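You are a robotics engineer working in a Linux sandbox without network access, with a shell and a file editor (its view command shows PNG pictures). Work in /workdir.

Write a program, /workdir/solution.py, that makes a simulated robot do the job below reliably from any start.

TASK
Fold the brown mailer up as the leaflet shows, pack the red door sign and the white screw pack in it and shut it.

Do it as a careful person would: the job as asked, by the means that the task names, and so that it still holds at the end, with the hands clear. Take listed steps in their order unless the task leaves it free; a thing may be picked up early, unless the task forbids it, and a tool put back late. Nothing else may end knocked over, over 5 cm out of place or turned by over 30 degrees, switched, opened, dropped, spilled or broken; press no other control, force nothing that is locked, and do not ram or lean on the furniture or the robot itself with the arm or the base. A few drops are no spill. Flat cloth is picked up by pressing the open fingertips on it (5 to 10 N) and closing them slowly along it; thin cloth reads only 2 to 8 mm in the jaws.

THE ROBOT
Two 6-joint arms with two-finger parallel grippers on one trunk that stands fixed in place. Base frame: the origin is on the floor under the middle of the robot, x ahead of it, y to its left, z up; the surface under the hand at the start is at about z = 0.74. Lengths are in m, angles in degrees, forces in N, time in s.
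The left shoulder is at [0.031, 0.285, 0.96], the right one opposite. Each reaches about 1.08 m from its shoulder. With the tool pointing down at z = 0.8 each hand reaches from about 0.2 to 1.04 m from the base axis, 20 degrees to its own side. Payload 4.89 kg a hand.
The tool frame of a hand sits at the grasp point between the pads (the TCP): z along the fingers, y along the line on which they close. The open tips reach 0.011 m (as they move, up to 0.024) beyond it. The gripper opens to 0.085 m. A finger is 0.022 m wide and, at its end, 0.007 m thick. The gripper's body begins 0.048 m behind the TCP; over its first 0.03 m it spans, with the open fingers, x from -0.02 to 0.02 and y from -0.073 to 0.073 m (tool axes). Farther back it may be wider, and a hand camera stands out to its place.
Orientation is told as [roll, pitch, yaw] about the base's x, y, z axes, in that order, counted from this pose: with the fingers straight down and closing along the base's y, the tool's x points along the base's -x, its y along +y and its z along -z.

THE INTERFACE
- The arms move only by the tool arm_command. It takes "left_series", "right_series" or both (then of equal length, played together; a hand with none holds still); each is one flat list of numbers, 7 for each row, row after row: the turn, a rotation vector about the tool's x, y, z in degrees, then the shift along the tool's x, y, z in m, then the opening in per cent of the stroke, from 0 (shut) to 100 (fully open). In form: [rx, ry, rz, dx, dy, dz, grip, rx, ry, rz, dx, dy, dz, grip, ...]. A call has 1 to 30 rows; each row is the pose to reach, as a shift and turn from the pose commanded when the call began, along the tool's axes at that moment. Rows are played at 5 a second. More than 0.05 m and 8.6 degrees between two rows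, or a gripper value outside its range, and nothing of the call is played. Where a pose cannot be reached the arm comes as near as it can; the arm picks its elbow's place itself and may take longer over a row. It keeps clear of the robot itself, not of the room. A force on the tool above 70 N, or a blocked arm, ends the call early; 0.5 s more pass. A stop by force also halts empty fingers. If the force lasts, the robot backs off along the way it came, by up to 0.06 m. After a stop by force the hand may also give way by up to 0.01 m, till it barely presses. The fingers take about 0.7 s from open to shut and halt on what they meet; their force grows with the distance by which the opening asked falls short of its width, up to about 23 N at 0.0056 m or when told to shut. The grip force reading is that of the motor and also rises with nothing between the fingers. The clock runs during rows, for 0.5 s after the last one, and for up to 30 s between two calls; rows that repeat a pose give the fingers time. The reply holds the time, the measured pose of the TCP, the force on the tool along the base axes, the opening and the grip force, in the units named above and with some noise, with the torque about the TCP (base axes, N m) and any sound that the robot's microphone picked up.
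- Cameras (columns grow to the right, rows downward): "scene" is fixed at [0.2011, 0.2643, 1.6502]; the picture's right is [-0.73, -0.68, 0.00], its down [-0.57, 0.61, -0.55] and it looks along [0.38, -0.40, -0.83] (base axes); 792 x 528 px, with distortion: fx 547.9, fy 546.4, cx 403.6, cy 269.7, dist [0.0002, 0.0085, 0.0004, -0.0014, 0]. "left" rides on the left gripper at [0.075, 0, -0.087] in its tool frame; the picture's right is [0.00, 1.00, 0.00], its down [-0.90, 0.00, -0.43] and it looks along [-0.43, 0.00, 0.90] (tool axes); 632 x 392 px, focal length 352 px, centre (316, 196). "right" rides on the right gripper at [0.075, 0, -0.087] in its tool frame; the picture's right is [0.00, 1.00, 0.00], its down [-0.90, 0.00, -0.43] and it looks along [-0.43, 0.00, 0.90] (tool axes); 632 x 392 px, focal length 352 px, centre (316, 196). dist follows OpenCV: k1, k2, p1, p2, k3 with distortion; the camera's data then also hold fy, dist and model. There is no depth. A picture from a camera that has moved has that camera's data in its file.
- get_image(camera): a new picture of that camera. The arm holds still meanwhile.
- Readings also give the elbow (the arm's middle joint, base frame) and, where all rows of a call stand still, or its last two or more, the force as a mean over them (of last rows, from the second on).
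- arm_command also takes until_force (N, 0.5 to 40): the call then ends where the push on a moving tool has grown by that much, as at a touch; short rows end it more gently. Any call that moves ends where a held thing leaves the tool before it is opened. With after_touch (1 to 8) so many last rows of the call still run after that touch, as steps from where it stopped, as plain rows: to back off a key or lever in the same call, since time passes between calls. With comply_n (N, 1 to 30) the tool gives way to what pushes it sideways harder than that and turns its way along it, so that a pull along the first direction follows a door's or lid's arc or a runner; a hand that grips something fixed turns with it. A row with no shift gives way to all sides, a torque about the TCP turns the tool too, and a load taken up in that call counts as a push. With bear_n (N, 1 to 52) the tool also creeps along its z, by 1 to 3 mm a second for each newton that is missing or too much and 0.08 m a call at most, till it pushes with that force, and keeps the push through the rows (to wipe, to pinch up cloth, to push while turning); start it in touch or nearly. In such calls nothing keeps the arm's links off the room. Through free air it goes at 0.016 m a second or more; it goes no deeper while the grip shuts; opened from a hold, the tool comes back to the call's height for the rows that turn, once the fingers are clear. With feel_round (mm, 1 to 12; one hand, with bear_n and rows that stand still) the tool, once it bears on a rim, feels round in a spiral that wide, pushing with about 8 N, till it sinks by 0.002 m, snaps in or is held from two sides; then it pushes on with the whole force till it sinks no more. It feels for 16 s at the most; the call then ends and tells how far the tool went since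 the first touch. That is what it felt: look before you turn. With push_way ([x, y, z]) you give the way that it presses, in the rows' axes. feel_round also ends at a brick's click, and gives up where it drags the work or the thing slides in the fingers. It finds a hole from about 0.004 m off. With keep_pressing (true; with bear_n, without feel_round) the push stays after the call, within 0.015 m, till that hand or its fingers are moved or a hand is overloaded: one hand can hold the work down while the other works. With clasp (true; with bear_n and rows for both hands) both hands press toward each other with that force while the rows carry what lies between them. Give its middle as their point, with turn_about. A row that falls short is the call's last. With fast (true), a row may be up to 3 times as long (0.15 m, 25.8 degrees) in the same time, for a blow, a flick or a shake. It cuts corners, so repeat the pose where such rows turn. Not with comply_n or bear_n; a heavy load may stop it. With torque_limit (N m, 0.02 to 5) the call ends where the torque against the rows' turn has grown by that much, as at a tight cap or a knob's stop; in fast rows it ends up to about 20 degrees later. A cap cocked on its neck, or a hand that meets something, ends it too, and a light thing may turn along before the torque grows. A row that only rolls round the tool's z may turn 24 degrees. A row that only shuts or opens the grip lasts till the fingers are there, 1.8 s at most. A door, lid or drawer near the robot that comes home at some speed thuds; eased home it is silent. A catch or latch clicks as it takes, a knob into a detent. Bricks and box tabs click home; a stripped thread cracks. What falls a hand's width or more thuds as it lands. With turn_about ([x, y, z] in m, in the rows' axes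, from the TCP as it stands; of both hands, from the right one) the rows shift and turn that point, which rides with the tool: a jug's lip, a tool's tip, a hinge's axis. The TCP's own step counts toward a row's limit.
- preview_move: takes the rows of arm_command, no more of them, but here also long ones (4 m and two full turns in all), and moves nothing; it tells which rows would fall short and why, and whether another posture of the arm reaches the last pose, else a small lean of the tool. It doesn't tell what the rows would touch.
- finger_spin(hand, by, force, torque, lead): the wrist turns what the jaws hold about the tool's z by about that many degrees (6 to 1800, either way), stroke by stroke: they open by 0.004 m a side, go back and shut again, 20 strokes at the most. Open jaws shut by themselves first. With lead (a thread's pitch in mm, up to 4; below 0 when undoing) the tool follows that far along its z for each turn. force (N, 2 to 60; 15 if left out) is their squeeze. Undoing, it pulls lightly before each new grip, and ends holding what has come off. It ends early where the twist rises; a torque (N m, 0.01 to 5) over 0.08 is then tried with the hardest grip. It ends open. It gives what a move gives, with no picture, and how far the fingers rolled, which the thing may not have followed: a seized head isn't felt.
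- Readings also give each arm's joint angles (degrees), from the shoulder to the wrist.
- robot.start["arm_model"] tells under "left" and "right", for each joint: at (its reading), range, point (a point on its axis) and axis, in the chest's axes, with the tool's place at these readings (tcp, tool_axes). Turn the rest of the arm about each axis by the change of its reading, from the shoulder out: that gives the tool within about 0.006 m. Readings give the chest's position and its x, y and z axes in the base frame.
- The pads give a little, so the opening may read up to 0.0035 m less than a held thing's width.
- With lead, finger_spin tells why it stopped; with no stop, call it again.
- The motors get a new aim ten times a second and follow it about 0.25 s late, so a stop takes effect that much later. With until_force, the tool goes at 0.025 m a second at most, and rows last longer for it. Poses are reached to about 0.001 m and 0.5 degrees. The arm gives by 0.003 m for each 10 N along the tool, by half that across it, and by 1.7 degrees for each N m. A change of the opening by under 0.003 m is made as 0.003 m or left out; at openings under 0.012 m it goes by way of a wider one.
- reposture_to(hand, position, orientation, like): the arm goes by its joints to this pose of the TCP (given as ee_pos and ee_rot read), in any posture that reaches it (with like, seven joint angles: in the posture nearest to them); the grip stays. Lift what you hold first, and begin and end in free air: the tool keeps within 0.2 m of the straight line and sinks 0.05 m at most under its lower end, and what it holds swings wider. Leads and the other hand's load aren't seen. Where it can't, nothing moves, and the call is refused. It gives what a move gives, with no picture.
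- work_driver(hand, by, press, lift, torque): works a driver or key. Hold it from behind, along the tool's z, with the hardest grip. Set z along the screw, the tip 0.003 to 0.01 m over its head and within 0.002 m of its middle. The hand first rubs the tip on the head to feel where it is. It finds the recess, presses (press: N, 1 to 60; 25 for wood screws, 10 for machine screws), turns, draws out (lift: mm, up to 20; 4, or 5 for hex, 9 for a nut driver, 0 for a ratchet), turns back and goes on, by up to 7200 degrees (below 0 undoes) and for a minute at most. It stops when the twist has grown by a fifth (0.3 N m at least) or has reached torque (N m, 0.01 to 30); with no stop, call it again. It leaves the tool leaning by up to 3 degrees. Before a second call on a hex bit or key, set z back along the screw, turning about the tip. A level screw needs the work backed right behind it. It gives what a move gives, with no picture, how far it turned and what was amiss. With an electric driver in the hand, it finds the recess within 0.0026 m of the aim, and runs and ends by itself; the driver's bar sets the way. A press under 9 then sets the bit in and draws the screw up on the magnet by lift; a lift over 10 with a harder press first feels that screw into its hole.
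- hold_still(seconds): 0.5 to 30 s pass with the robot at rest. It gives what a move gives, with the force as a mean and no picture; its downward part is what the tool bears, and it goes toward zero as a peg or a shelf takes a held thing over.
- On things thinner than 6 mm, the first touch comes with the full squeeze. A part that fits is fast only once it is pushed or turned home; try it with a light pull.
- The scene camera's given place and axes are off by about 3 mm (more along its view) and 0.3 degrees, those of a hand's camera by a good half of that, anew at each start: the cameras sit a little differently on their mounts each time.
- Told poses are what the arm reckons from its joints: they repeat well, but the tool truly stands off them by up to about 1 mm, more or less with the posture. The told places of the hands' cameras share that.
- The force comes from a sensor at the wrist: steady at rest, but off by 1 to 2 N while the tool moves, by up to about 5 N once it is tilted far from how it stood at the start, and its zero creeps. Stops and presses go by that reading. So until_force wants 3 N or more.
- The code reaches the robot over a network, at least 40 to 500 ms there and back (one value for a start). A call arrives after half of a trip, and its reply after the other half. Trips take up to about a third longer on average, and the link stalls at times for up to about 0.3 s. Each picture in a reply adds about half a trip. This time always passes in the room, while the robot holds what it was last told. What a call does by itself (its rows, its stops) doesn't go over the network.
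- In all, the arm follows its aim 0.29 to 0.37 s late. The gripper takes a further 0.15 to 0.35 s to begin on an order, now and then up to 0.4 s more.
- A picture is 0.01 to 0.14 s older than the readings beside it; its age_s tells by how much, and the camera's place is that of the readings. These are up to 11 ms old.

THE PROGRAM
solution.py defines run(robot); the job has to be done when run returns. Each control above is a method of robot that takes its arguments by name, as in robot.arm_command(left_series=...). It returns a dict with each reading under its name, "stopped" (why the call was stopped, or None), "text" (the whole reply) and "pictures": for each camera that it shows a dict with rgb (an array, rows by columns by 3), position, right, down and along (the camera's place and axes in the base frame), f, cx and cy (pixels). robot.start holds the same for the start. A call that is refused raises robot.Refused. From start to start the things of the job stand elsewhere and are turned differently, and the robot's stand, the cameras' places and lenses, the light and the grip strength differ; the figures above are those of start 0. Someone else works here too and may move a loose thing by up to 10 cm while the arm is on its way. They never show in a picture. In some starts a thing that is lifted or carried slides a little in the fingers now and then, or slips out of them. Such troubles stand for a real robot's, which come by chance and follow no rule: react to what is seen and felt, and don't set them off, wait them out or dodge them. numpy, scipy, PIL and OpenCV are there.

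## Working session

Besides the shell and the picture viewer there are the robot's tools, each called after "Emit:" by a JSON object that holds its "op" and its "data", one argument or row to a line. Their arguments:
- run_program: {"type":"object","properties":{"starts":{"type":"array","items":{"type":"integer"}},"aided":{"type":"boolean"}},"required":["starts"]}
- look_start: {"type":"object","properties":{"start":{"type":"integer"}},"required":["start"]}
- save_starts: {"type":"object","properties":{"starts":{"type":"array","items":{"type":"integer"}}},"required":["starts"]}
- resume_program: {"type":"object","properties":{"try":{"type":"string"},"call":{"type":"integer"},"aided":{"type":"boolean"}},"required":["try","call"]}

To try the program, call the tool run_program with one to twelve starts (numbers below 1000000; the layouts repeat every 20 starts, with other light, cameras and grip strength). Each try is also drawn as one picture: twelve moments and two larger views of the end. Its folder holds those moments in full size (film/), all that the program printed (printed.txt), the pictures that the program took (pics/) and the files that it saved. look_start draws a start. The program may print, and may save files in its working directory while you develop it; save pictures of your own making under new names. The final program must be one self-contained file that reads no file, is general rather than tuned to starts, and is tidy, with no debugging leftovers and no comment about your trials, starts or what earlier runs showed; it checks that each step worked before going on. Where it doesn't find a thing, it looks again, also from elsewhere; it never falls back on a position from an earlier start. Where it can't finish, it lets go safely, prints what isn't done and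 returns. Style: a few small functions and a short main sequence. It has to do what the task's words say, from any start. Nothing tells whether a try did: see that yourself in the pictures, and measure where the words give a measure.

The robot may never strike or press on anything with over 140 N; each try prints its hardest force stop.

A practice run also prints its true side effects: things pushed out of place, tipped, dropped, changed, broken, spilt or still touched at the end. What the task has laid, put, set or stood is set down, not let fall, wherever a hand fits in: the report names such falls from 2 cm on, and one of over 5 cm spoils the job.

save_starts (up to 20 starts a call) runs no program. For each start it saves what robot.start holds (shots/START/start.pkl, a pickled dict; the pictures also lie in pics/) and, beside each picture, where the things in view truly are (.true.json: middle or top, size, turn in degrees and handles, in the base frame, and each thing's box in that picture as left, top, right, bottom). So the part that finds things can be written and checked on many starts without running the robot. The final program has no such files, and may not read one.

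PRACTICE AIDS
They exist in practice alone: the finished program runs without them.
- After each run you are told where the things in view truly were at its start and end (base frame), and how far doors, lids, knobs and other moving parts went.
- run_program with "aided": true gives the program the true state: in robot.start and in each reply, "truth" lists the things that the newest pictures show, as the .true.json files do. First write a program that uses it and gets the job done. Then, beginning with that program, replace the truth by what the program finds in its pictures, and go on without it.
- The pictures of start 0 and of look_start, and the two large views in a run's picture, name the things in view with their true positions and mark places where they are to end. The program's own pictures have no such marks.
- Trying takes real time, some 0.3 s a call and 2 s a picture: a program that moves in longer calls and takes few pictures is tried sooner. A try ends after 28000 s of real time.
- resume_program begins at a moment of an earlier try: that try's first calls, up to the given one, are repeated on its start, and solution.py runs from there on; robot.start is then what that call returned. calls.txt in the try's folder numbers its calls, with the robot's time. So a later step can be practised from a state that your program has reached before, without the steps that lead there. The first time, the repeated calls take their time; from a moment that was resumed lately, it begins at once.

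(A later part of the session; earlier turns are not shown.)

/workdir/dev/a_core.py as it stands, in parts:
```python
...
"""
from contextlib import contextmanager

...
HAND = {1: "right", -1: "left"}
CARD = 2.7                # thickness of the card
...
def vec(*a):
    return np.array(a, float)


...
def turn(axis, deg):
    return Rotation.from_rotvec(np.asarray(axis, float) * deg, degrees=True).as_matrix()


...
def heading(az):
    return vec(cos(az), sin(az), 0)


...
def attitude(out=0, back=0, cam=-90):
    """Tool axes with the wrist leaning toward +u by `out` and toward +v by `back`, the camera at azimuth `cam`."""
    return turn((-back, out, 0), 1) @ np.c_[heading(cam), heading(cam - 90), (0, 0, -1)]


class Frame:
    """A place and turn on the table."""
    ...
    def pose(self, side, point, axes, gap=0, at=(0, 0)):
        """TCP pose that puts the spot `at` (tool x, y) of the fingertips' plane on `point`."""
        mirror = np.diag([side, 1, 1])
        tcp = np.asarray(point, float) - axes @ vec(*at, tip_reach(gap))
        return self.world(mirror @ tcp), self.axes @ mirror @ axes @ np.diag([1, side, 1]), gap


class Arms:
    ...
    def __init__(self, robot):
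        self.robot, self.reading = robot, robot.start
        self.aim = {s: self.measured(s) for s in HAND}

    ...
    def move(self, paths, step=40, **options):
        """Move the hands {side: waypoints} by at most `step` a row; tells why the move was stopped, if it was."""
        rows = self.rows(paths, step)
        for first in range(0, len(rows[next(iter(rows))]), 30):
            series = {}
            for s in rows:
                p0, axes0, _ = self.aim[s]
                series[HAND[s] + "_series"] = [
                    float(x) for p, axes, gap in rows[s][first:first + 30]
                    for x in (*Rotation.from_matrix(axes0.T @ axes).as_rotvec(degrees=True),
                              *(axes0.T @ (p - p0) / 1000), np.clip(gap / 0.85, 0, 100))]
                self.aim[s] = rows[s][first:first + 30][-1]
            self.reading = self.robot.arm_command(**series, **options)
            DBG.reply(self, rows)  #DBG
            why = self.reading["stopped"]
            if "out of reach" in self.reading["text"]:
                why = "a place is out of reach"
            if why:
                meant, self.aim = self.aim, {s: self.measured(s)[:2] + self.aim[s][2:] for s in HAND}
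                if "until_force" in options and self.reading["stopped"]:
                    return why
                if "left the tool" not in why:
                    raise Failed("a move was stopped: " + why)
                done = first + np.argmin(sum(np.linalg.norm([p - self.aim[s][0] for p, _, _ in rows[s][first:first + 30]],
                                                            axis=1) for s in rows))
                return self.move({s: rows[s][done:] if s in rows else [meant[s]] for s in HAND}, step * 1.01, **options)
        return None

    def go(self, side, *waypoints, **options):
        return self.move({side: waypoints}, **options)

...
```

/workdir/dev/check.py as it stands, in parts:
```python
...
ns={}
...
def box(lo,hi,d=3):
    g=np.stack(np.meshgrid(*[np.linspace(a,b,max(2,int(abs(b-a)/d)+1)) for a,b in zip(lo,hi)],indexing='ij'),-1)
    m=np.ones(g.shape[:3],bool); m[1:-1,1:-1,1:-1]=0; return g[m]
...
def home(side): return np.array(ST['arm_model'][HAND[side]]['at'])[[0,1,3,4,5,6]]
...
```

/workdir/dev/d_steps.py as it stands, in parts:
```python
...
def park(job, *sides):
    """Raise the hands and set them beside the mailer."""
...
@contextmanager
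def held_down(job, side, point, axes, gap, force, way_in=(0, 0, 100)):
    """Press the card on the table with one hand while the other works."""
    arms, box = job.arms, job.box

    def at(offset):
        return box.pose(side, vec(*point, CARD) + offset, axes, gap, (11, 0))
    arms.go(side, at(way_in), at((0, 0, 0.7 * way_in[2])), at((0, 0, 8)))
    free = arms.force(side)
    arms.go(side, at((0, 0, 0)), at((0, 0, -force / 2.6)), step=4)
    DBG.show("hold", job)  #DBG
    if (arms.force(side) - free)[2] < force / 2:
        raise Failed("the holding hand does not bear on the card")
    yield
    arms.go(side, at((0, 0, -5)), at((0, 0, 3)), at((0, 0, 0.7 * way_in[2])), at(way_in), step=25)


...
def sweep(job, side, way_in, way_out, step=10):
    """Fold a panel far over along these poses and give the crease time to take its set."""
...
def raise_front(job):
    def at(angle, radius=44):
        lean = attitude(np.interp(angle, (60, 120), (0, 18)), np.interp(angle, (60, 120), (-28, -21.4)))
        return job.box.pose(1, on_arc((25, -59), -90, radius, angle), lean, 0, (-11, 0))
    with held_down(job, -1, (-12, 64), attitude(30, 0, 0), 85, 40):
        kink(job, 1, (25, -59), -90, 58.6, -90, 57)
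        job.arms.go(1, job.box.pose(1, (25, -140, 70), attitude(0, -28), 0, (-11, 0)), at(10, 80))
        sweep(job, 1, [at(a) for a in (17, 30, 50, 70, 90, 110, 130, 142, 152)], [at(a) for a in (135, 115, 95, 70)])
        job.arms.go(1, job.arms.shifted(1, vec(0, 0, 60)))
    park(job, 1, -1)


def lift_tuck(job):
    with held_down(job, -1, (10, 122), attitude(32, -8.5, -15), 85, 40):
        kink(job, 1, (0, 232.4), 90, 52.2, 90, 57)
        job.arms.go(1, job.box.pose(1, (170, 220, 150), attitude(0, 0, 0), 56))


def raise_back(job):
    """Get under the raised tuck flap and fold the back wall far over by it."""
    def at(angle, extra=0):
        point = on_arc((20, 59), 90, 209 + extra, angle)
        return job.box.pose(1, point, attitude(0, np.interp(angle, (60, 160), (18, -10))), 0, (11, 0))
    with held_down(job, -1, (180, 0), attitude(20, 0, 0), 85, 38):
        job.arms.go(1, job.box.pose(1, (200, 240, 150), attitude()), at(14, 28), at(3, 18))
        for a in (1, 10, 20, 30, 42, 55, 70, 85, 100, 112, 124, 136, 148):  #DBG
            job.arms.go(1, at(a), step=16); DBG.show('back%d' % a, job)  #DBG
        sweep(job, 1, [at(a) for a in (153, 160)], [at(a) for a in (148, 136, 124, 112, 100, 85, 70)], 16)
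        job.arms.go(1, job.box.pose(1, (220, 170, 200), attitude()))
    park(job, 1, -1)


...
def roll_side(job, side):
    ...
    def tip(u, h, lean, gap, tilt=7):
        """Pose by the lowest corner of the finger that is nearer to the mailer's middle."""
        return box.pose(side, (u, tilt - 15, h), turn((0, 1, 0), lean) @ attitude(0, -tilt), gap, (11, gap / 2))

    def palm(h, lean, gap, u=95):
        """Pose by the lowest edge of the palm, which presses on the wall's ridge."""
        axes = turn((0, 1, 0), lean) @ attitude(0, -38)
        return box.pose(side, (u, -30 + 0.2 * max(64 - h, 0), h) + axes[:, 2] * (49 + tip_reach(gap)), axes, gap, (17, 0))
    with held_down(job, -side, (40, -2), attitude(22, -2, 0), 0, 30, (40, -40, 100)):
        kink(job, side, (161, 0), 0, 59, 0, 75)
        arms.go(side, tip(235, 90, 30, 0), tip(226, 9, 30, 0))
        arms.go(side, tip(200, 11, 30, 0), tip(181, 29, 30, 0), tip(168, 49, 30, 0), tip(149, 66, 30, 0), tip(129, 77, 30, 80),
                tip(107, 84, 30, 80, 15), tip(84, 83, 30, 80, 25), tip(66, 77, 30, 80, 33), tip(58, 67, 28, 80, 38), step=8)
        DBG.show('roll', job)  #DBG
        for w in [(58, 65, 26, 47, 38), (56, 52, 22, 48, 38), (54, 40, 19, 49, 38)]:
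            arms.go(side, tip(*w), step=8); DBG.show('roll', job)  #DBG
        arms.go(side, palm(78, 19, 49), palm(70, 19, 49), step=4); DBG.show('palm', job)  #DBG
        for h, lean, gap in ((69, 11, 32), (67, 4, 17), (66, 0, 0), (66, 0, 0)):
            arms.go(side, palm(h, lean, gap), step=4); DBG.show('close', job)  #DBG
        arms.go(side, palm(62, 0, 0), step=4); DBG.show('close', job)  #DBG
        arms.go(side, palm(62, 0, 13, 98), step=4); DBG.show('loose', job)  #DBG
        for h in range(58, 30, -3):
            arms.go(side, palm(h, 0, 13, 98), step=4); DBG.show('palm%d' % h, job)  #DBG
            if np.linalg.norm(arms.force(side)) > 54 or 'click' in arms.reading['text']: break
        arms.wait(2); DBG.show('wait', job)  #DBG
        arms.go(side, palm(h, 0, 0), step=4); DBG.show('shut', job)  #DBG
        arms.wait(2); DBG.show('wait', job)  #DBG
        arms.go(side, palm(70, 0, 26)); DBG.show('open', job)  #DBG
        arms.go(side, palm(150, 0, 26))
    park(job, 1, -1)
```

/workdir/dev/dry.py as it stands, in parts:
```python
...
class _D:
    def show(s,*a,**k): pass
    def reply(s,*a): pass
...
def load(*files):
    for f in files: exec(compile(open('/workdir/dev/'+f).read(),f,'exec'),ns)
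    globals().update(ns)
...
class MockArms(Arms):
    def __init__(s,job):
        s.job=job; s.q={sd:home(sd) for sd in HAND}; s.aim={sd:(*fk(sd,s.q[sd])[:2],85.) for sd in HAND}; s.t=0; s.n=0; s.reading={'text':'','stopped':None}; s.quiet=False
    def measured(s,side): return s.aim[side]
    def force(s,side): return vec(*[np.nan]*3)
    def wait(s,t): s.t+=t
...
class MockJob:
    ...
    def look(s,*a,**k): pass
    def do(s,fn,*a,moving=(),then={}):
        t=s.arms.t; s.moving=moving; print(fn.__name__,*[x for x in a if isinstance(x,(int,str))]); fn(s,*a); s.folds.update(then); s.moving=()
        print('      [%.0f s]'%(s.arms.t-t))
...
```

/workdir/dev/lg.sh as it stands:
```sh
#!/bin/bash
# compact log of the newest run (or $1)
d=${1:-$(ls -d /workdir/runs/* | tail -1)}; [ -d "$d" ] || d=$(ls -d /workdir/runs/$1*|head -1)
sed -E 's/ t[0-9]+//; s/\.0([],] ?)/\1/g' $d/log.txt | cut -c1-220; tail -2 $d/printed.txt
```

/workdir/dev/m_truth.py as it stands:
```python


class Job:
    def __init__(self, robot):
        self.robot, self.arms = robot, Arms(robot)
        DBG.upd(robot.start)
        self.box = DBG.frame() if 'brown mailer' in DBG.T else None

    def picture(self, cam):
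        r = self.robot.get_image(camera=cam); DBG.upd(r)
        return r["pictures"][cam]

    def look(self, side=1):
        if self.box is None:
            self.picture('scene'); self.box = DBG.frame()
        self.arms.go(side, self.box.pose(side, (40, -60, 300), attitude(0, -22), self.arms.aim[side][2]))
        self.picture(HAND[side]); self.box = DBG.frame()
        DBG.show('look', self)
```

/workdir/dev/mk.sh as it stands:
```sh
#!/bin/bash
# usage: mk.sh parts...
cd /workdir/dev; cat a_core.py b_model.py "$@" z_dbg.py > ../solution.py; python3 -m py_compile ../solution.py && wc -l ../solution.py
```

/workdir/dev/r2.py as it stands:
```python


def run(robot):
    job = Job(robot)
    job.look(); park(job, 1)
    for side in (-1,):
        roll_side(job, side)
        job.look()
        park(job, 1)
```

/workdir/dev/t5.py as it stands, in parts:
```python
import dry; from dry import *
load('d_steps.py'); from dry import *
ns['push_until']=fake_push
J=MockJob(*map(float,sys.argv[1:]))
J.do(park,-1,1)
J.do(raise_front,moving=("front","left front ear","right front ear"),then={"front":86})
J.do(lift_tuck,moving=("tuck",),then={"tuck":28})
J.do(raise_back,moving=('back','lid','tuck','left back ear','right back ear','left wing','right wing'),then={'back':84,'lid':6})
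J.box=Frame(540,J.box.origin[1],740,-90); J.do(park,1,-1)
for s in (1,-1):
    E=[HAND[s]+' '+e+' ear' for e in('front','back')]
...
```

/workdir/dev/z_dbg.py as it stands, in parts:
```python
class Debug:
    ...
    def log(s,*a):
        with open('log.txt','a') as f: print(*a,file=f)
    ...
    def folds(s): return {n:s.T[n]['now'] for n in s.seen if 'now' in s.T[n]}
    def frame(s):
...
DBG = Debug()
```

```bash
/workdir/dev/lg.sh | sed -E '/^(roll|kink|palm|close)/s/ [LR]\[[^]]*\] F\[[^]]*\] g0.0//' | grep -v ^kink | tail -n +8
```

```text
roll L[-79.3,30.9,38.6] F[1.5,-0.9,0.1] g49.9 | d[1.1,2.2] 0.9 li=113 lo=90 lt=10
palm L[-79.1,25.2,29.9] F[4,-1.2,2.7] g50.4 | d[1.1,2.2] 0.9 lbe=89 lfe=89 li=121 lo=84 lt=8
close L[-81.7,25.7,25.9] F[15.7,-2.4,2] g42.4 | d[-0.9,2.4] 1.1 front=88 li=136 lo=88
close L[-91.6,27.1,20.9] F[1.4,1.5,0.2] g18.7 | d[-0.7,3] 1.1 back=88 lbe=90 lfe=90 li=129 lo=90 lt=38
close L[-96.2,27.4,19.6] F[-1.3,-1.4,-0.4] g9.1 | d[-0.7,3.2] 1.0 li=123 lt=56
close L[-96.2,27.3,19.6] F[-2,-1.8,1.1] g9.1 | d[-0.7,3.2] 1.0 li=122 lt=57
close L[-96.1,27.5,19.5] F[-4.1,-3.7,7.8] g9.1 | d[-0.5,3.2] 0.9 li=121 lt=58
loose L[-95.5,27.3,15.4] F[7.5,-1.7,0.7] g13.3 R[29.3,-0.4,6.4] F[-1,-0.5,27.4] g0.0 | d[-0.5,3.2] 0.9 li=122 lt=54
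palm58 L[-95.5,27.3,14.9] F[5.4,-6.4,8.4] g13.3 | d[-0.5,3.2] 0.9 li=121 lt=55
palm55 L[-95.3,27.4,13.3] F[4.3,-5.9,11.3] g13.3 | d[-0.5,3.2] 0.9 li=108 lo=90 lt=70
palm52 L[-95.4,27.5,13.1] F[5.7,-8.6,18.5] g12.7 | d[-0.7,3.2] 0.9 
palm49 L[-95.3,27.5,12.8] F[1.8,-11.4,26] g12.7 | d[-0.7,3.2] 0.9 
palm46 L[-95.4,27.3,12.4] F[1.6,-11.1,30.1] g12.7 | d[-0.7,3.2] 0.9 
palm43 L[-95.3,27.2,12.2] F[2.7,-12.3,37.1] g12.7 | d[-0.5,3.2] 0.9 
palm40 L[-95.2,27.3,11.8] F[2.3,-12.7,44.3] g12.7 | d[-0.5,3.2] 0.9 
palm37 L[-94.8,27.3,11.8] F[0.4,-16.7,49.5] g12.7 | d[-0.5,3.2] 0.9 
palm34 L[-94.6,27.3,11.4] F[-0.4,-16.6,56.2] g12.7 | d[-0.5,3.2] 0.9 li=107 lt=70
wait L[-94.7,27.7,11.4] F[0.3,-15.6,55.9] g12.7 R[29.3,-0.1,6.4] F[-1.4,3.1,25.2] g0.0 | d[-0.5,3.4] 0.7 
shut L[-95.9,28.6,11] F[-7.7,-12.4,54.2] g9.1 R[29.4,-0.3,6.4] F[-0.9,3,24.8] g0.0 | d[-0.3,3.4] 0.6 li=103 lt=77
   ! ['heard: click, click']
wait L[-95.4,30.3,9.6] F[-8.5,-12.5,59.4] g9.1 R[29.6,-0.3,6.4] F[0.5,3.1,25.6] g0.0 | d[-0.1,4.2] 0.4 back=89 front=89 li=89 lt=92
open L[-94.2,26.9,22.7] F[0.8,-0.7,-2.1] g26.0 R[29.7,-0.2,6.2] F[0.4,-0.2,27.5] g0.0 | d[-0.1,4] 0.2 lt=91
look L[-262,-38.6,199.5] F[0.1,0.9,-1] g26.0 R[35.1,-68.1,299.2] F[1.5,2,0.4] g0.0 | d[0,0] 0.0 
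```

```bash
cd /workdir/dev; tail -3 /workdir/runs/036_start3/calls.txt; python3 - <<'E'
s=open('d_steps.py').read()
old=s[s.index("        DBG.show('roll', job)  #DBG\n        for w in [(58, 65"):s.index("        arms.go(side, palm(150, 0, 26))")]
new='''        arms.go(side, tip(58, 65, 26, 47, 38), tip(56, 52, 22, 48, 38), tip(53, 40, 19, 49, 38), step=8)
        DBG.show('roll', job)  #DBG
        arms.go(side, palm(72, 19, 49, 93.5), palm(69, 11, 32, 93.5), palm(67, 4, 17, 94), step=3)
        arms.heard = ""
        for _ in range(4):
            arms.go(side, *[palm(66, 0, 0)] * 4)
            DBG.show('shut', job)  #DBG
            arms.go(side, *[palm(64, 0, 14, 99.5)] * 3, *[palm(50, 0, 14, 99.5)] * 4, step=3)
            DBG.show('loose', job)  #DBG
            if "click" in arms.heard:
                break
            arms.go(side, *[palm(50, 0, 0)] * 4, *[palm(39, 0, 0)] * 8, step=3)
            DBG.show('hard', job)  #DBG
        arms.go(side, palm(64, 0, 14, 97), palm(70, 0, 26), step=6)
'''
s=s.replace(old,new)
s+='''

def fold_wing(job, side, lid_back):
    """Fold a wing of the lid flat against it, then push the lid back to the angle `lid_back`."""
    def at(angle, lid=7, radius=43, along=52):
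        out, back, off = (np.interp(angle, (0, 45, 90, 135, 175), values)
                          for values in ((50, 48, 42, 28, 15), (0, 0, -10, -32, -45), (12, 11, 6, 8, 8)))
        point = vec(87, 0, along) + radius * heading(-angle) + off * heading(90 - angle)
        return job.box.pose(side, vec(0, 59, 60.4) + turn((1, 0, 0), lid) @ point, attitude(out, back - min(lid, 0) / 3))
    with held_down(job, -side, (40, -10), attitude(10, -22), 0, 38, (20, -40, 100)):
        job.arms.go(side, job.box.pose(side, (220, 60, 170), attitude(40)), at(-22, radius=90), at(-25))
        for a, lid in ((0, 7), (10, 9), (25, 12), (40, 12), (60, 11), (80, 9), (100, 6), (120, 3), (140, 0), (160, -2), (175, -3)):  #DBG
            job.arms.go(side, at(a, lid), step=10); DBG.show('wing%d' % a, job)  #DBG
        lids = np.linspace(-3, lid_back, 5)
        sweep(job, side, [at(175, lid) for lid in lids], [at(175, lid) for lid in lids[-2::-1] if lid < lid_back / 2]
              + [at(a, lid_back / 2) for a in (160, 140, 120, 100, 80, 60)])
        job.arms.go(side, at(60, lid_back / 2, 100, 90))
    park(job, 1, -1)
'''
open('d_steps.py','w').write(s)
s=open('a_core.py').read()
s=s.replace("self.robot, self.reading = robot, robot.start","self.robot, self.reading, self.heard = robot, robot.start, \"\"")
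s=s.replace('''            DBG.reply(self, rows)  #DBG
''','''            DBG.reply(self, rows)  #DBG
            self.heard += "".join(re.findall("heard: .*", self.reading["text"]))
''')
s=s.replace("from contextlib","import re\nfrom contextlib")
open('a_core.py','w').write(s)
s=open('dry.py').read()
s=s.replace("s.quiet=False","s.quiet=False; s.heard='click'")
open('dry.py','w').write(s)
open('t8.py','w').write('''import dry; from dry import *
load('d_steps.py'); from dry import *
ns['push_until']=fake_push
J=MockJob(548,-87,-90)
J.folds={'front':89,'back':89,'lid':7,'tuck':27}
for h in HAND.values(): J.folds.update({h+' '+n:90 for n in('outer','top','inner','front ear','back ear')})
J.do(park,-1,1)
J.do(fold_wing,1,-5,moving=('right wing',),then={'right wing':98})
J.do(fold_wing,-1,-65,moving=('left wing',),then={'left wing':98,'lid':-35})
''')
open('r2.py','w').write('''

def run(robot):
    job = Job(robot)
    job.look(); park(job, 1)
    fold_wing(job, 1, -5)
    job.look(); park(job, 1)
    fold_wing(job, -1, -65)
    job.look(); park(job, 1)
''')
E
python3 t8.py; ./mk.sh d_steps.py m_truth.py r2.py
```

```text
196 427.1 s arm_command
197 427.3 s get_image
198 429.9 s arm_command
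park -1 1
      [2 s]
fold_wing 1 -5
   held_down:28<__enter__:141 l:left front ear/link 3@9/10; l:left outer/link 1@9/10; l:left top/link 0@9/10; l:left inner/link 0@9/10
   held_down:30<__enter__:141 l:left front ear/link 0@1/6; l:left outer/link 0@0/6; l:left top/link 0@0/6; l:left inner/link 0@0/6
   fold_wing:196<do:55 r:lid/pad 5@1/2
   fold_wing:196<do:55 r:lid/pad 0@0/2; r:lid/holder 0@1/2
   sweep:77<fold_wing:198 r:lid/pad 0@0/5; r:lid/holder 0@0/5
   sweep:80<fold_wing:198 r:lid/pad 0@0/15; r:lid/holder 0@0/15
   held_down:35<__exit__:148 l:left front ear/link 0@0/8; l:left outer/link 0@0/8; l:left top/link 0@0/8; l:left inner/link 0@0/8
      [38 s]
fold_wing -1 -65
   held_down:28<__enter__:141 r:right front ear/link 3@9/10; r:right wing/backbox 0@9/10; r:right outer/link 1@9/10; r:right top/link 0@9/10; r:right inner/link 0@9/10
   held_down:30<__enter__:141 r:right front ear/link 0@1/6; r:right wing/backbox 0@0/6; r:right outer/link 0@0/6; r:right top/link 0@0/6; r:right inner/link 0@0/6
   fold_wing:196<do:55 l:lid/pad 5@1/2
   fold_wing:196<do:55 l:lid/pad 0@0/2; l:lid/holder 0@1/2
   sweep:77<fold_wing:198 l:lid/pad 0@0/9; l:lid/holder 0@0/9; l:lid/link 0@2/9; l:tuck/backbox 0@2/9; l:tuck/link 0@3/9; l:lid/body 0@4/9; l:tuck/body 0@4/9
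   sweep:80<fold_wing:198 l:lid/link 0@0/15; l:lid/body 0@0/15; l:tuck/link 0@0/15; l:tuck/body 0@0/15; l:lid/pad 0@3/15; l:lid/holder 0@3/15
   held_down:35<__exit__:148 r:right front ear/link 0@0/8; r:right wing/backbox 0@0/8; r:right outer/link 0@0/8; r:right top/link 0@0/8; r:right inner/link 0@0/8
      [39 s]
464 ../solution.py
```

```bash
cd /workdir/dev; sed -i 's/(40, -10), attitude(10, -22), 0, 38, (20, -40, 100)/(14, -10), attitude(7, -23), 0, 38, (10, -42, 100)/' d_steps.py; python3 t8.py | cut -c1-250; ./mk.sh d_steps.py m_truth.py r2.py
```

```text
park -1 1
      [2 s]
fold_wing 1 -5
   fold_wing:196<do:55 r:lid/pad 5@1/2
   fold_wing:196<do:55 r:lid/pad 0@0/2; r:lid/holder 0@1/2
   sweep:77<fold_wing:198 r:lid/pad 0@0/5; r:lid/holder 0@0/5
   sweep:80<fold_wing:198 r:lid/pad 0@0/15; r:lid/holder 0@0/15
      [39 s]
fold_wing -1 -65
   fold_wing:196<do:55 l:lid/pad 5@1/2
   fold_wing:196<do:55 l:lid/pad 0@0/2; l:lid/holder 0@1/2
   sweep:77<fold_wing:198 l:lid/pad 0@0/9; l:lid/holder 0@0/9; l:lid/link 0@2/9; l:tuck/backbox 0@2/9; l:tuck/link 0@3/9; l:lid/body 0@4/9; l:tuck/body 0@4/9
   sweep:80<fold_wing:198 l:lid/link 0@0/15; l:lid/body 0@0/15; l:tuck/link 0@0/15; l:tuck/body 0@0/15; l:lid/pad 0@3/15; l:lid/holder 0@3/15
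      [39 s]
464 ../solution.py
```

Emit:
{"op": "resume_program", "data": {
  "try": "036_start3",
  "call": 198,
  "aided": true
}}

```text
start 3: the program ran to its end; ended at 531 s after 49 calls; force stops 0; side effects: none; picture: runs/037_start3/film.png
truly, at the start (base frame, m): brown mailer middle [0.486, -0.084, 0.741], turned -88.0 degrees; red door sign middle [0.502, 0.289, 0.748], turned 66.0 degrees; brown mailer inside top [0.49, -0.084, 0.743], turned -88.0 degrees; white screw pack middle [0.503, -0.363, 0.748], turned -127.0 degrees; brown mailer right inner wall middle [0.491, -0.278, 0.741], turned to 0.0 degrees (shut 90.0, open 0.0); brown mailer right wall top middle [0.491, -0.245, 0.741], turned to 0.0 degrees (shut 90.0, open 0.0); brown mailer left lid wing middle [0.66, 0.029, 0.741], turned to 0.0 degrees (shut 90.0, open 0.0); brown mailer right outer wall middle [0.49, -0.212, 0.741], turned to -0.0 degrees (shut 90.0, open 0.0); brown mailer right back ear middle [0.577, -0.203, 0.741], turned to 0.0 degrees (shut 90.0, open 0.0); brown mailer left back ear middle [0.57, 0.039, 0.741], turned to 0.0 degrees (shut 90.0, open 0.0); brown mailer left inner wall middle [0.481, 0.109, 0.741], turned to 0.0 degrees (shut 90.0, open 0.0); brown mailer right front ear middle [0.402, -0.208, 0.741], turned to -0.0 degrees (shut 90.0, open 0.0); brown mailer right lid wing middle [0.666, -0.188, 0.741], turned to 0.0 degrees (shut 90.0, open 0.0); brown mailer left wall top middle [0.482, 0.076, 0.741], turned to 0.0 degrees (shut 90.0, open 0.0); brown mailer left outer wall middle [0.483, 0.044, 0.741], turned to -0.0 degrees (shut 90.0, open 0.0); orange t-shirt middle [0.647, -0.69, 0.775], its own corners (two of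 the hem, then the upper outer ends) [[0.567, -0.685, 0.742], [0.642, -0.667, 0.741], [0.664, -0.788, 0.741], [0.587, -0.617, 0.743]], the middle of its top edge [0.739, -0.742, 0.742], 17% lying open
truly, at the end (base frame, m): brown mailer middle [0.55, -0.087, 0.741], turned -90.0 degrees; red door sign middle [0.502, 0.289, 0.748], turned 66.0 degrees; brown mailer inside top [0.554, -0.087, 0.743], turned -90.0 degrees; white screw pack middle [0.503, -0.363, 0.748], turned -127.0 degrees; brown mailer left lid wing middle [0.621, -0.005, 0.862], turned to 103.0 degrees (shut 90.0, open 0.0); brown mailer right lid wing middle [0.621, -0.169, 0.862], turned to 102.8 degrees (shut 90.0, open 0.0); brown mailer left wall top middle [0.549, 0.008, 0.8], turned to 90.9 degrees (shut 90.0, open 0.0); brown mailer right wall top middle [0.55, -0.182, 0.801], turned to 81.8 degrees (shut 90.0, open 0.0); brown mailer left outer wall middle [0.549, 0.012, 0.771], turned to 89.5 degrees (shut 90.0, open 0.0); brown mailer left front ear middle [0.516, 0.008, 0.77], turned to 89.5 degrees (shut 90.0, open 0.0); brown mailer right outer wall middle [0.55, -0.185, 0.771], turned to 89.6 degrees (shut 90.0, open 0.0); brown mailer left inner wall middle [0.549, 0.005, 0.771], turned to 88.4 degrees (shut 90.0, open 0.0); brown mailer right inner wall middle [0.55, -0.178, 0.772], turned to 97.4 degrees (shut 90.0, open 0.0); brown mailer left back ear middle [0.583, 0.008, 0.77], turned to 89.5 degrees (shut 90.0, open 0.0); brown mailer tuck flap middle [0.669, -0.087, 0.926], turned to 26.9 degrees (shut 90.0, open 0.0); brown mailer lid middle [0.638, -0.087, 0.85], turned to -29.2 degrees (shut 90.0, open 0.0)
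truly, parts that move: brown mailer right inner wall turns from 90 (shut) to 0 (open) degrees: 0 at the start, 0 to 99.3 on the way, 97.4 at the end; brown mailer right wall top turns from 90 (shut) to 0 (open) degrees: 0 at the start, 0 to 81.9 on the way, 81.8 at the end; brown mailer left lid wing turns from 90 (shut) to 0 (open) degrees: 0 at the start, 0 to 172 on the way, 103 at the end; brown mailer right outer wall turns from 90 (shut) to 0 (open) degrees: -0 at the start, -0 to 90 on the way, 89.6 at the end; brown mailer right back ear turns from 90 (shut) to 0 (open) degrees: 0 at the start, 0 to 0 on the way, 0 at the end; brown mailer left back ear turns from 90 (shut) to 0 (open) degrees: 0 at the start, 0 to 90.1 on the way, 89.5 at the end; brown mailer left inner wall turns from 90 (shut) to 0 (open) degrees: 0 at the start, 0 to 136.2 on the way, 88.4 at the end; brown mailer right front ear turns from 90 (shut) to 0 (open) degrees: -0 at the start, -0 to -0 on the way, -0 at the end
```

```bash
/workdir/dev/lg.sh | sed -E '/^(wing)/s/ [LR]\[-?[0-9]{1,2}\.?[0-9]?,-?[0-9.]*,[0-9]\.?[0-9]?\] F\[[^]]*\] g0.0//'
```

```text
look L[-261.9,-38.8,199.5] F[0,0.1,-1.1] g26.0 R[40.6,-59.8,299.3] F[0.8,2.2,0.5] g0.0 | d[0,0] 0.0 front=89 lbe=90 lfe=90 li=88 lo=90 lt=91 lid=7 ri=99 rt=80 tuck=27
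hold L[-14.8,1,6.9] F[-5.7,-5,30.8] g0.0 R[259.5,-40.6,200.3] F[0.4,0.5,1] g0.0 | d[0.1,0.7] 0.1 back=89 ro=90
wing0 R[130.3,64.9,113.6] F[-0.9,1,0.5] g0.0 | d[0.3,0.9] -0.1 rw=2
wing10 R[132,55,112.6] F[-0.7,1.9,1.7] g0.0 | d[0.3,0.9] -0.1 back=90 lid=11 rw=8
wing25 R[131.4,40.9,109.9] F[-0.3,3.2,1.3] g0.0 | d[0.3,0.9] -0.1 back=91 lid=16 rw=18
wing40 R[128,30.3,106.7] F[-0.3,4.8,1.9] g0.0 | d[0.3,0.9] -0.1 lid=17 rw=32
wing60 R[117.9,17.4,105.3] F[0.8,4,0.7] g0.0 | d[0.3,0.9] -0.1 lid=15 ri=97 rt=82 rw=54
wing80 R[102.1,10.6,105.3] F[1,2.6,1.3] g0.0 | d[0.3,0.9] -0.1 lid=14 rw=78
wing100 R[87.3,10.2,107.7] F[2.6,2.1,0.4] g0.0 | d[0.3,0.9] -0.1 lid=11 rw=101
wing120 R[72.9,15.8,110.5] F[2.8,2.1,0.4] g0.0 | d[0.3,0.9] -0.1 lid=7 rw=127
wing140 R[60.1,25.3,112.3] F[2.3,2,-0.2] g0.0 | d[0.3,0.9] -0.1 back=90 lid=5 rw=146
wing160 R[49.9,38.3,113.3] F[1.4,1.7,0.4] g0.0 | d[0.3,0.9] -0.1 back=89 lid=3 rw=164
wing175 R[45.6,49.7,112.9] F[1.7,1.6,1.1] g0.0 | d[0.3,0.9] -0.1 back=87 rw=172
swept L[-14.4,1.4,7] F[-4.5,-4.3,30.5] g0.0 R[45.5,51.9,113] F[-0.2,1.5,0.7] g0.0 | d[0.3,0.9] -0.1 lid=-1
released L[-14.1,1.7,7.1] F[-3.9,-3.6,30.8] g0.0 R[117.1,29.3,113.4] F[-0.5,0.9,0.7] g0.0 | d[0.5,0.9] -0.1 back=89 lid=3 rw=103
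look L[-260.9,-41.3,201] F[0.5,-0.2,-0.3] g0.0 R[40,-61.4,299.6] F[1.7,1.9,0.1] g0.0 | d[0,0] 0.0 
hold L[-261.1,-41.9,201.4] F[-0.2,-0,-0.3] g0.0 R[15,0.3,6.7] F[4.5,-3.2,34.7] g0.0 | d[-0.1,0] 0.0 
wing0 L[-130.1,64.3,114.9] F[0.5,-0.6,-0.7] g0.0 | d[-0.1,0] 0.0 back=90 lw=3 lid=6
wing10 L[-132,55.7,113.3] F[-0.5,0.4,0.7] g0.0 | d[-0.2,0] 0.0 back=91 lw=8 lid=9
wing25 L[-131.2,41.6,110.7] F[-0.8,2.6,-0.1] g0.0 | d[-0.1,0] 0.0 lw=19 lid=14
wing40 L[-127.8,30.3,108] F[-1.1,2,-1.7] g0.0 | d[-0.1,0] 0.0 lw=33 lid=15
wing60 L[-117.5,17.6,106.4] F[-1,0.6,1.2] g0.0 | d[-0.1,0] 0.0 lw=56 lid=14
wing80 L[-102.8,10.9,105.9] F[-1.3,0.7,-0.3] g0.0 | d[-0.1,0] 0.0 lw=77 lid=12
wing100 L[-86.4,10.6,108.5] F[-1.9,-0.3,-1.7] g0.0 | d[-0.1,0.2] 0.3 lw=101 lid=9
wing120 L[-73.4,15.9,110.4] F[-2.1,-1.3,-2] g0.0 | d[-0.1,0.2] 0.3 lw=124 lid=5
wing140 L[-60.5,24.9,113.4] F[-1.1,-1.5,-2.2] g0.0 | d[-0.1,0.2] 0.3 back=90 lw=142 lid=2
wing160 L[-49.6,38,114] F[-0.1,-2.5,-1.6] g0.0 | d[-0.1,0.2] 0.3 back=89 lw=162
wing175 L[-45.5,49.9,113.2] F[1.3,-3.1,-1.7] g0.0 | d[-0.1,0.2] 0.3 back=88 lw=172 lid=-2
swept L[-45.5,100.9,95.4] F[0.8,-2.4,1.6] g0.0 R[14.9,0.8,6.8] F[3.9,-2.1,34.5] g0.0 | d[-0.2,0.1] 0.3 back=85 lid=-51
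released L[-117.2,59.7,122.9] F[0.4,-0.8,0.3] g0.0 R[14.6,1.2,6.5] F[3.7,-2,35] g0.0 | d[-0.3,0.8] 0.3 back=89 lw=103 lid=-29
look L[-260.8,-38.5,199.8] F[-0.1,0.2,-0.4] g0.0 R[39.8,-61.4,299.4] F[0.8,2.2,0.2] g0.0 | d[0,0] 0.0 
```

```bash
cd /workdir/dev; python3 - <<'E'
s=open('d_steps.py').read()
s=s[:s.index("def fold_wing(")]
s+='''def on_lid(lid, point):
    """Place of a point (u, v, along the lid) of the upright lid when the lid is folded by `lid`."""
    return vec(0, 59, 60.4) + turn((1, 0, 0), lid) @ point


def on_tuck(lid, tuck, u, along, off):
    """Place of the point `off` outside the tuck flap's middle plane and `along` from its crease."""
    return on_lid(lid, vec(u, 0, 114.4) + turn((1, 0, 0), tuck) @ vec(0, off, along))


def floor_held(job, side):
    return held_down(job, side, (14, -10, CARD), attitude(7, -23), 0, 38, (10, -42, 100))


def wall_held(job, side, force):
    """Press on the outer edge of a side wall, which leaves the lid free."""
    return held_down(job, side, (99.6, -15, 61.8), attitude(25, 0, 0), 0, force, (30, 0, 60), -4)


def fold_wing(job, side):
    def at(angle, radius=43, along=52):
        out, back, off, lid = (np.interp(angle, (0, 45, 90, 135, 175), values) for values in (
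            (50, 48, 42, 28, 15), (0, 0, -10, -32, -45), (12, 11, 6, 8, 8), (7, 12, 8, 1, -3)))
        point = vec(87, 0, along) + radius * heading(-angle) + off * heading(90 - angle)
        return job.box.pose(side, on_lid(lid, point), attitude(out, back))
    with floor_held(job, -side):
        job.arms.go(side, job.box.pose(side, (220, 60, 170), attitude(40)), at(-22, 90), at(-25))
        sweep(job, side, [at(a) for a in (0, 20, 40, 60, 80, 100, 120, 140, 157)], [at(a) for a in (140, 120, 100, 80, 60)])
        job.arms.go(side, at(60, 100, 90))
    park(job, 1, -1)


def fold_tuck(job, side):
    """Take the tuck flap by its faces, bend it and with it lean the lid back, out of the way of the packing."""
    def at(lid, tuck, gap, along=20):
        return job.box.pose(side, on_tuck(lid, tuck, 30, along, 0), attitude(0, -lid - tuck, 0), gap)
    with wall_held(job, -side, 30):
        job.arms.go(side, at(3, 27, 80, 110), at(3, 27, 80))
        job.arms.go(side, *[at(3, 27, 0)] * 5)
        DBG.show('pinched', job)  #DBG
        sweep(job, side, [at(3 - 55 * t, 27 + 83 * t, 0) for t in np.linspace(0, 1, 7)[1:]],
              [at(-42, 88, 0), at(-30, 62, 0), *[at(-30, 62, 60)] * 4, at(-30, 62, 60, 90)])
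    park(job, 1, -1)


def carry(job, side, thing, width, cam, goal):
    """Pick a thing up and set it down on the mailer's floor."""
    arms, box = job.arms, job.box
    place = Frame(*thing.origin, thing.yaw)

    def at(frame, h, gap, point=(0, 0)):
        return frame.pose(side, (*point, h), attitude(0, 0, cam), width)[:2] + (gap,)
    if (at(place, 0, 0)[1][:, 0] @ box.axes) @ (side, -1, 0) < 0:
        place = Frame(*thing.origin, thing.yaw + 180)
    arms.go(side, at(place, 110, 85), at(place, 30, 85))
    arms.go(side, at(place, 6.5, 85), *[at(place, 6.5, 0)] * 5, step=10)
    DBG.show('gripped', job)  #DBG
    arms.go(side, at(place, 20, 0), at(place, 90, 0), at(box, 90, 0, goal), at(box, 22, 0, goal), step=25)
    for h in (17, 14, 12, 10.5, 9, 8):
        arms.go(side, at(box, h, 0, goal)); DBG.show('down%.1f' % h, job)  #DBG
        DBG.log([(n, t['centre']) for n, t in DBG.T.items() if 'sign' in n or 'pack' in n])  #DBG
        if arms.force(side)[2] > 4: break
    arms.go(side, *[at(box, h, width + 7, goal)] * 4); DBG.show('open', job)  #DBG
    arms.go(side, at(box, 40, width + 7, goal), at(box, 100, width + 7, goal), step=15)


def push_sign_back(job, side):
    def at(v, h):
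        return job.box.pose(side, (0, v, h), attitude(0, 8), 0, (-11, 0))
    with wall_held(job, -side, 15):
        job.arms.go(side, at(-29, 100), at(-29, 25))
        job.arms.go(side, at(-29, 9), at(-2, 9), at(-8, 9), step=6)
        DBG.show('pushed', job)  #DBG
        job.arms.go(side, at(-8, 100))
    park(job, 1, -1)


def shut_lid(job, side):
    """Close the lid by its tuck flap, bend the flap in behind the front wall and press the lid home."""
    def at(lid, tuck, off=3):
        lean = np.clip(lid + tuck - 100, -5, 45)
        return job.box.pose(side, on_tuck(lid, tuck, -35, 32, off), attitude(0, -lean, 0))

    def top(h, v=-45):
        return job.box.pose(side, (-20, v, h), attitude(0, 0, 0))
    with wall_held(job, -side, 38):
        job.arms.go(side, job.box.pose(side, (0, 60, 250), attitude(0, 0, 0)), job.box.pose(side, (-35, 150, 240), attitude(0, 5, 0)), at(-38, 62, 20))
        for lid, tuck, off in ((-25, 62, 14), (-5, 64, 9), (10, 66, 5), (22, 70, 3), (30, 80, 2), (38, 92, 2), (46, 103, 2), (54, 110, 3), (62, 112, 3), (67, 110, 3), (71, 107, 3)):
            job.arms.go(side, at(lid, tuck, off), step=8); DBG.show('lid%d' % lid, job)  #DBG
        job.arms.go(side, at(71, 104, 16), step=5); DBG.show('let go', job)  #DBG
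        job.arms.go(side, top(120, -85), top(120)); DBG.show('above', job)  #DBG
        for h in (90, 80, 70, 64, 61, 58):
            job.arms.go(side, top(h), step=6); DBG.show('press%d' % h, job)  #DBG
        job.arms.wait(5)
        job.arms.go(side, top(70), top(130), step=15); DBG.show('off', job)  #DBG
    park(job, 1, -1)
'''
s=s.replace("def held_down(job, side, point, axes, gap, force, way_in=(0, 0, 100)):","def held_down(job, side, point, axes, gap, force, way_in=(0, 0, 100), spot=11):")
s=s.replace("vec(*point, CARD) + offset, axes, gap, (11, 0))","vec(*point) + offset, axes, gap, (spot, 0))")
for a in ("(-12, 64)","(10, 122)","(180, 0)","(40, -2)"):
    s=s.replace(a+", attitude",a[:-1]+", CARD), attitude")
open('d_steps.py','w').write(s)
open('t8.py','w').write('''import dry; from dry import *
load('d_steps.py'); from dry import *
ns['push_until']=fake_push
ns['DBG'].T={}
J=MockJob(*(map(float,sys.argv[1:]) if sys.argv[1:] else (548,-87)))
J.folds={'front':89,'back':89,'lid':7,'tuck':27}
for h in HAND.values(): J.folds.update({h+' '+n:90 for n in('outer','top','inner','front ear','back ear')})
J.do(park,-1,1)
J.do(fold_wing,1,moving=('right wing',),then={'right wing':96})
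J.do(fold_wing,-1,moving=('left wing',),then={'left wing':96})
J.do(fold_tuck,-1,moving=('tuck','lid'),then={'tuck':62,'lid':-29})
J.do(carry,-1,Frame(502,289,740,66),52,0,(0,2))
J.do(push_sign_back,-1)
J.do(carry,1,Frame(503,-363,740,-127),60,-90,(0,-24))
J.do(park,-1,1)
J.do(shut_lid,-1,moving=('tuck','lid','left wing','right wing'))
''')
open('r2.py','w').write('''

def thing(name):
    t = DBG.T[name]
    return Frame(t['centre'][0] * 1000, t['centre'][1] * 1000, 740, t['yaw'])


def run(robot):
    job = Job(robot)
    job.picture('scene')
    job.look(); park(job, 1)
    fold_wing(job, 1)
    fold_wing(job, -1)
    fold_tuck(job, -1)
    job.look(); park(job, 1); job.picture('scene')
    carry(job, -1, thing('red door sign'), 52, 0, (0, 2))
    push_sign_back(job, -1)
    carry(job, 1, thing('white screw pack'), 60, -90, (0, -24))
    job.look(); park(job, 1)
    DBG.log([(n, t) for n, t in DBG.T.items() if 'sign' in n or 'pack' in n])
    shut_lid(job, -1)
    job.look(); park(job, 1)
''')
E
python3 t8.py | cut -c1-250; ./mk.sh d_steps.py m_truth.py r2.py; python3 - <<'E'
import json
for t in json.load(open('/workdir/shots/3/pics/000_scene.true.json')) if isinstance(json.load(open('/workdir/shots/3/pics/000_scene.true.json')),list) else json.load(open('/workdir/shots/3/pics/000_scene.true.json'))['things']:
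    if 'sign' in t['name'] or 'pack' in t['name']: print(t)
E
```

```text
park -1 1
      [2 s]
fold_wing 1
      [27 s]
fold_wing -1
      [27 s]
fold_tuck -1
   held_down:30<__enter__:141 r:right outer/pad 0@2/5; r:right top/pad 0@2/5; r:right inner/pad 0@3/5; r:right outer/holder 0@4/5; r:right top/holder 1@3/5; r:right front ear/pad 3@4/5; r:right front ear/holder 4@4/5
   held_down:35<__exit__:148 r:right outer/pad 0@0/6; r:right outer/holder 3@0/6; r:right top/pad 0@0/6; r:right top/holder 2@0/6; r:right inner/pad 0@0/6
      [29 s]
carry -1 52 0
   carry:248<do:55 l:front/link 0@0/4; l:back/link 0@0/4; l:lid/link 0@0/4
   carry:249<do:55 l:back/link 5@0/7; l:lid/link 0@0/7
      [22 s]
push_sign_back -1
   held_down:30<__enter__:141 r:right outer/pad 0@2/4; r:right top/pad 0@2/4; r:right inner/pad 0@3/4; r:right outer/holder 2@3/4; r:right top/holder 1@3/4
   push_sign_back:257<do:55 l:front/link 5@2/9
   held_down:35<__exit__:148 r:right outer/pad 0@0/6; r:right outer/holder 3@0/6; r:right top/pad 0@0/6; r:right top/holder 2@0/6; r:right inner/pad 0@0/6
      [18 s]
carry 1 60 -90
      [19 s]
park -1 1
      [2 s]
shut_lid -1
   held_down:30<__enter__:141 r:right outer/pad 0@2/6; r:right top/pad 0@2/6; r:right inner/pad 0@3/6; r:right outer/holder 0@4/6; r:right top/holder 1@3/6; r:right front ear/pad 0@5/6; r:right front ear/holder 3@5/6
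   shut_lid:274<do:55 l:front/pad 3@0/1; l:front/holder 4@0/1
   shut_lid:275<do:55 l:front/pad 4@0/3
   shut_lid:278<do:55 l:front/holder 4@0/1
   held_down:35<__exit__:148 r:right outer/pad 0@0/6; r:right outer/holder 3@0/6; r:right top/pad 0@0/6; r:right top/holder 2@0/6; r:right inner/pad 0@0/6
      [50 s]
557 ../solution.py
{'name': 'red door sign', 'centre': [0.502, 0.289, 0.748], 'size': [0.13, 0.052, 0.016], 'yaw': 66.0, 'tilt': 0, 'foot_top_z': [0.74, 0.756], 'box': [279, 358, 336, 403]}
{'name': 'white screw pack', 'centre': [0.503, -0.363, 0.748], 'size': [0.06, 0.04, 0.017], 'yaw': -127.0, 'tilt': 0, 'foot_top_z': [0.74, 0.757], 'box': [447, 168, 474, 189]}
```

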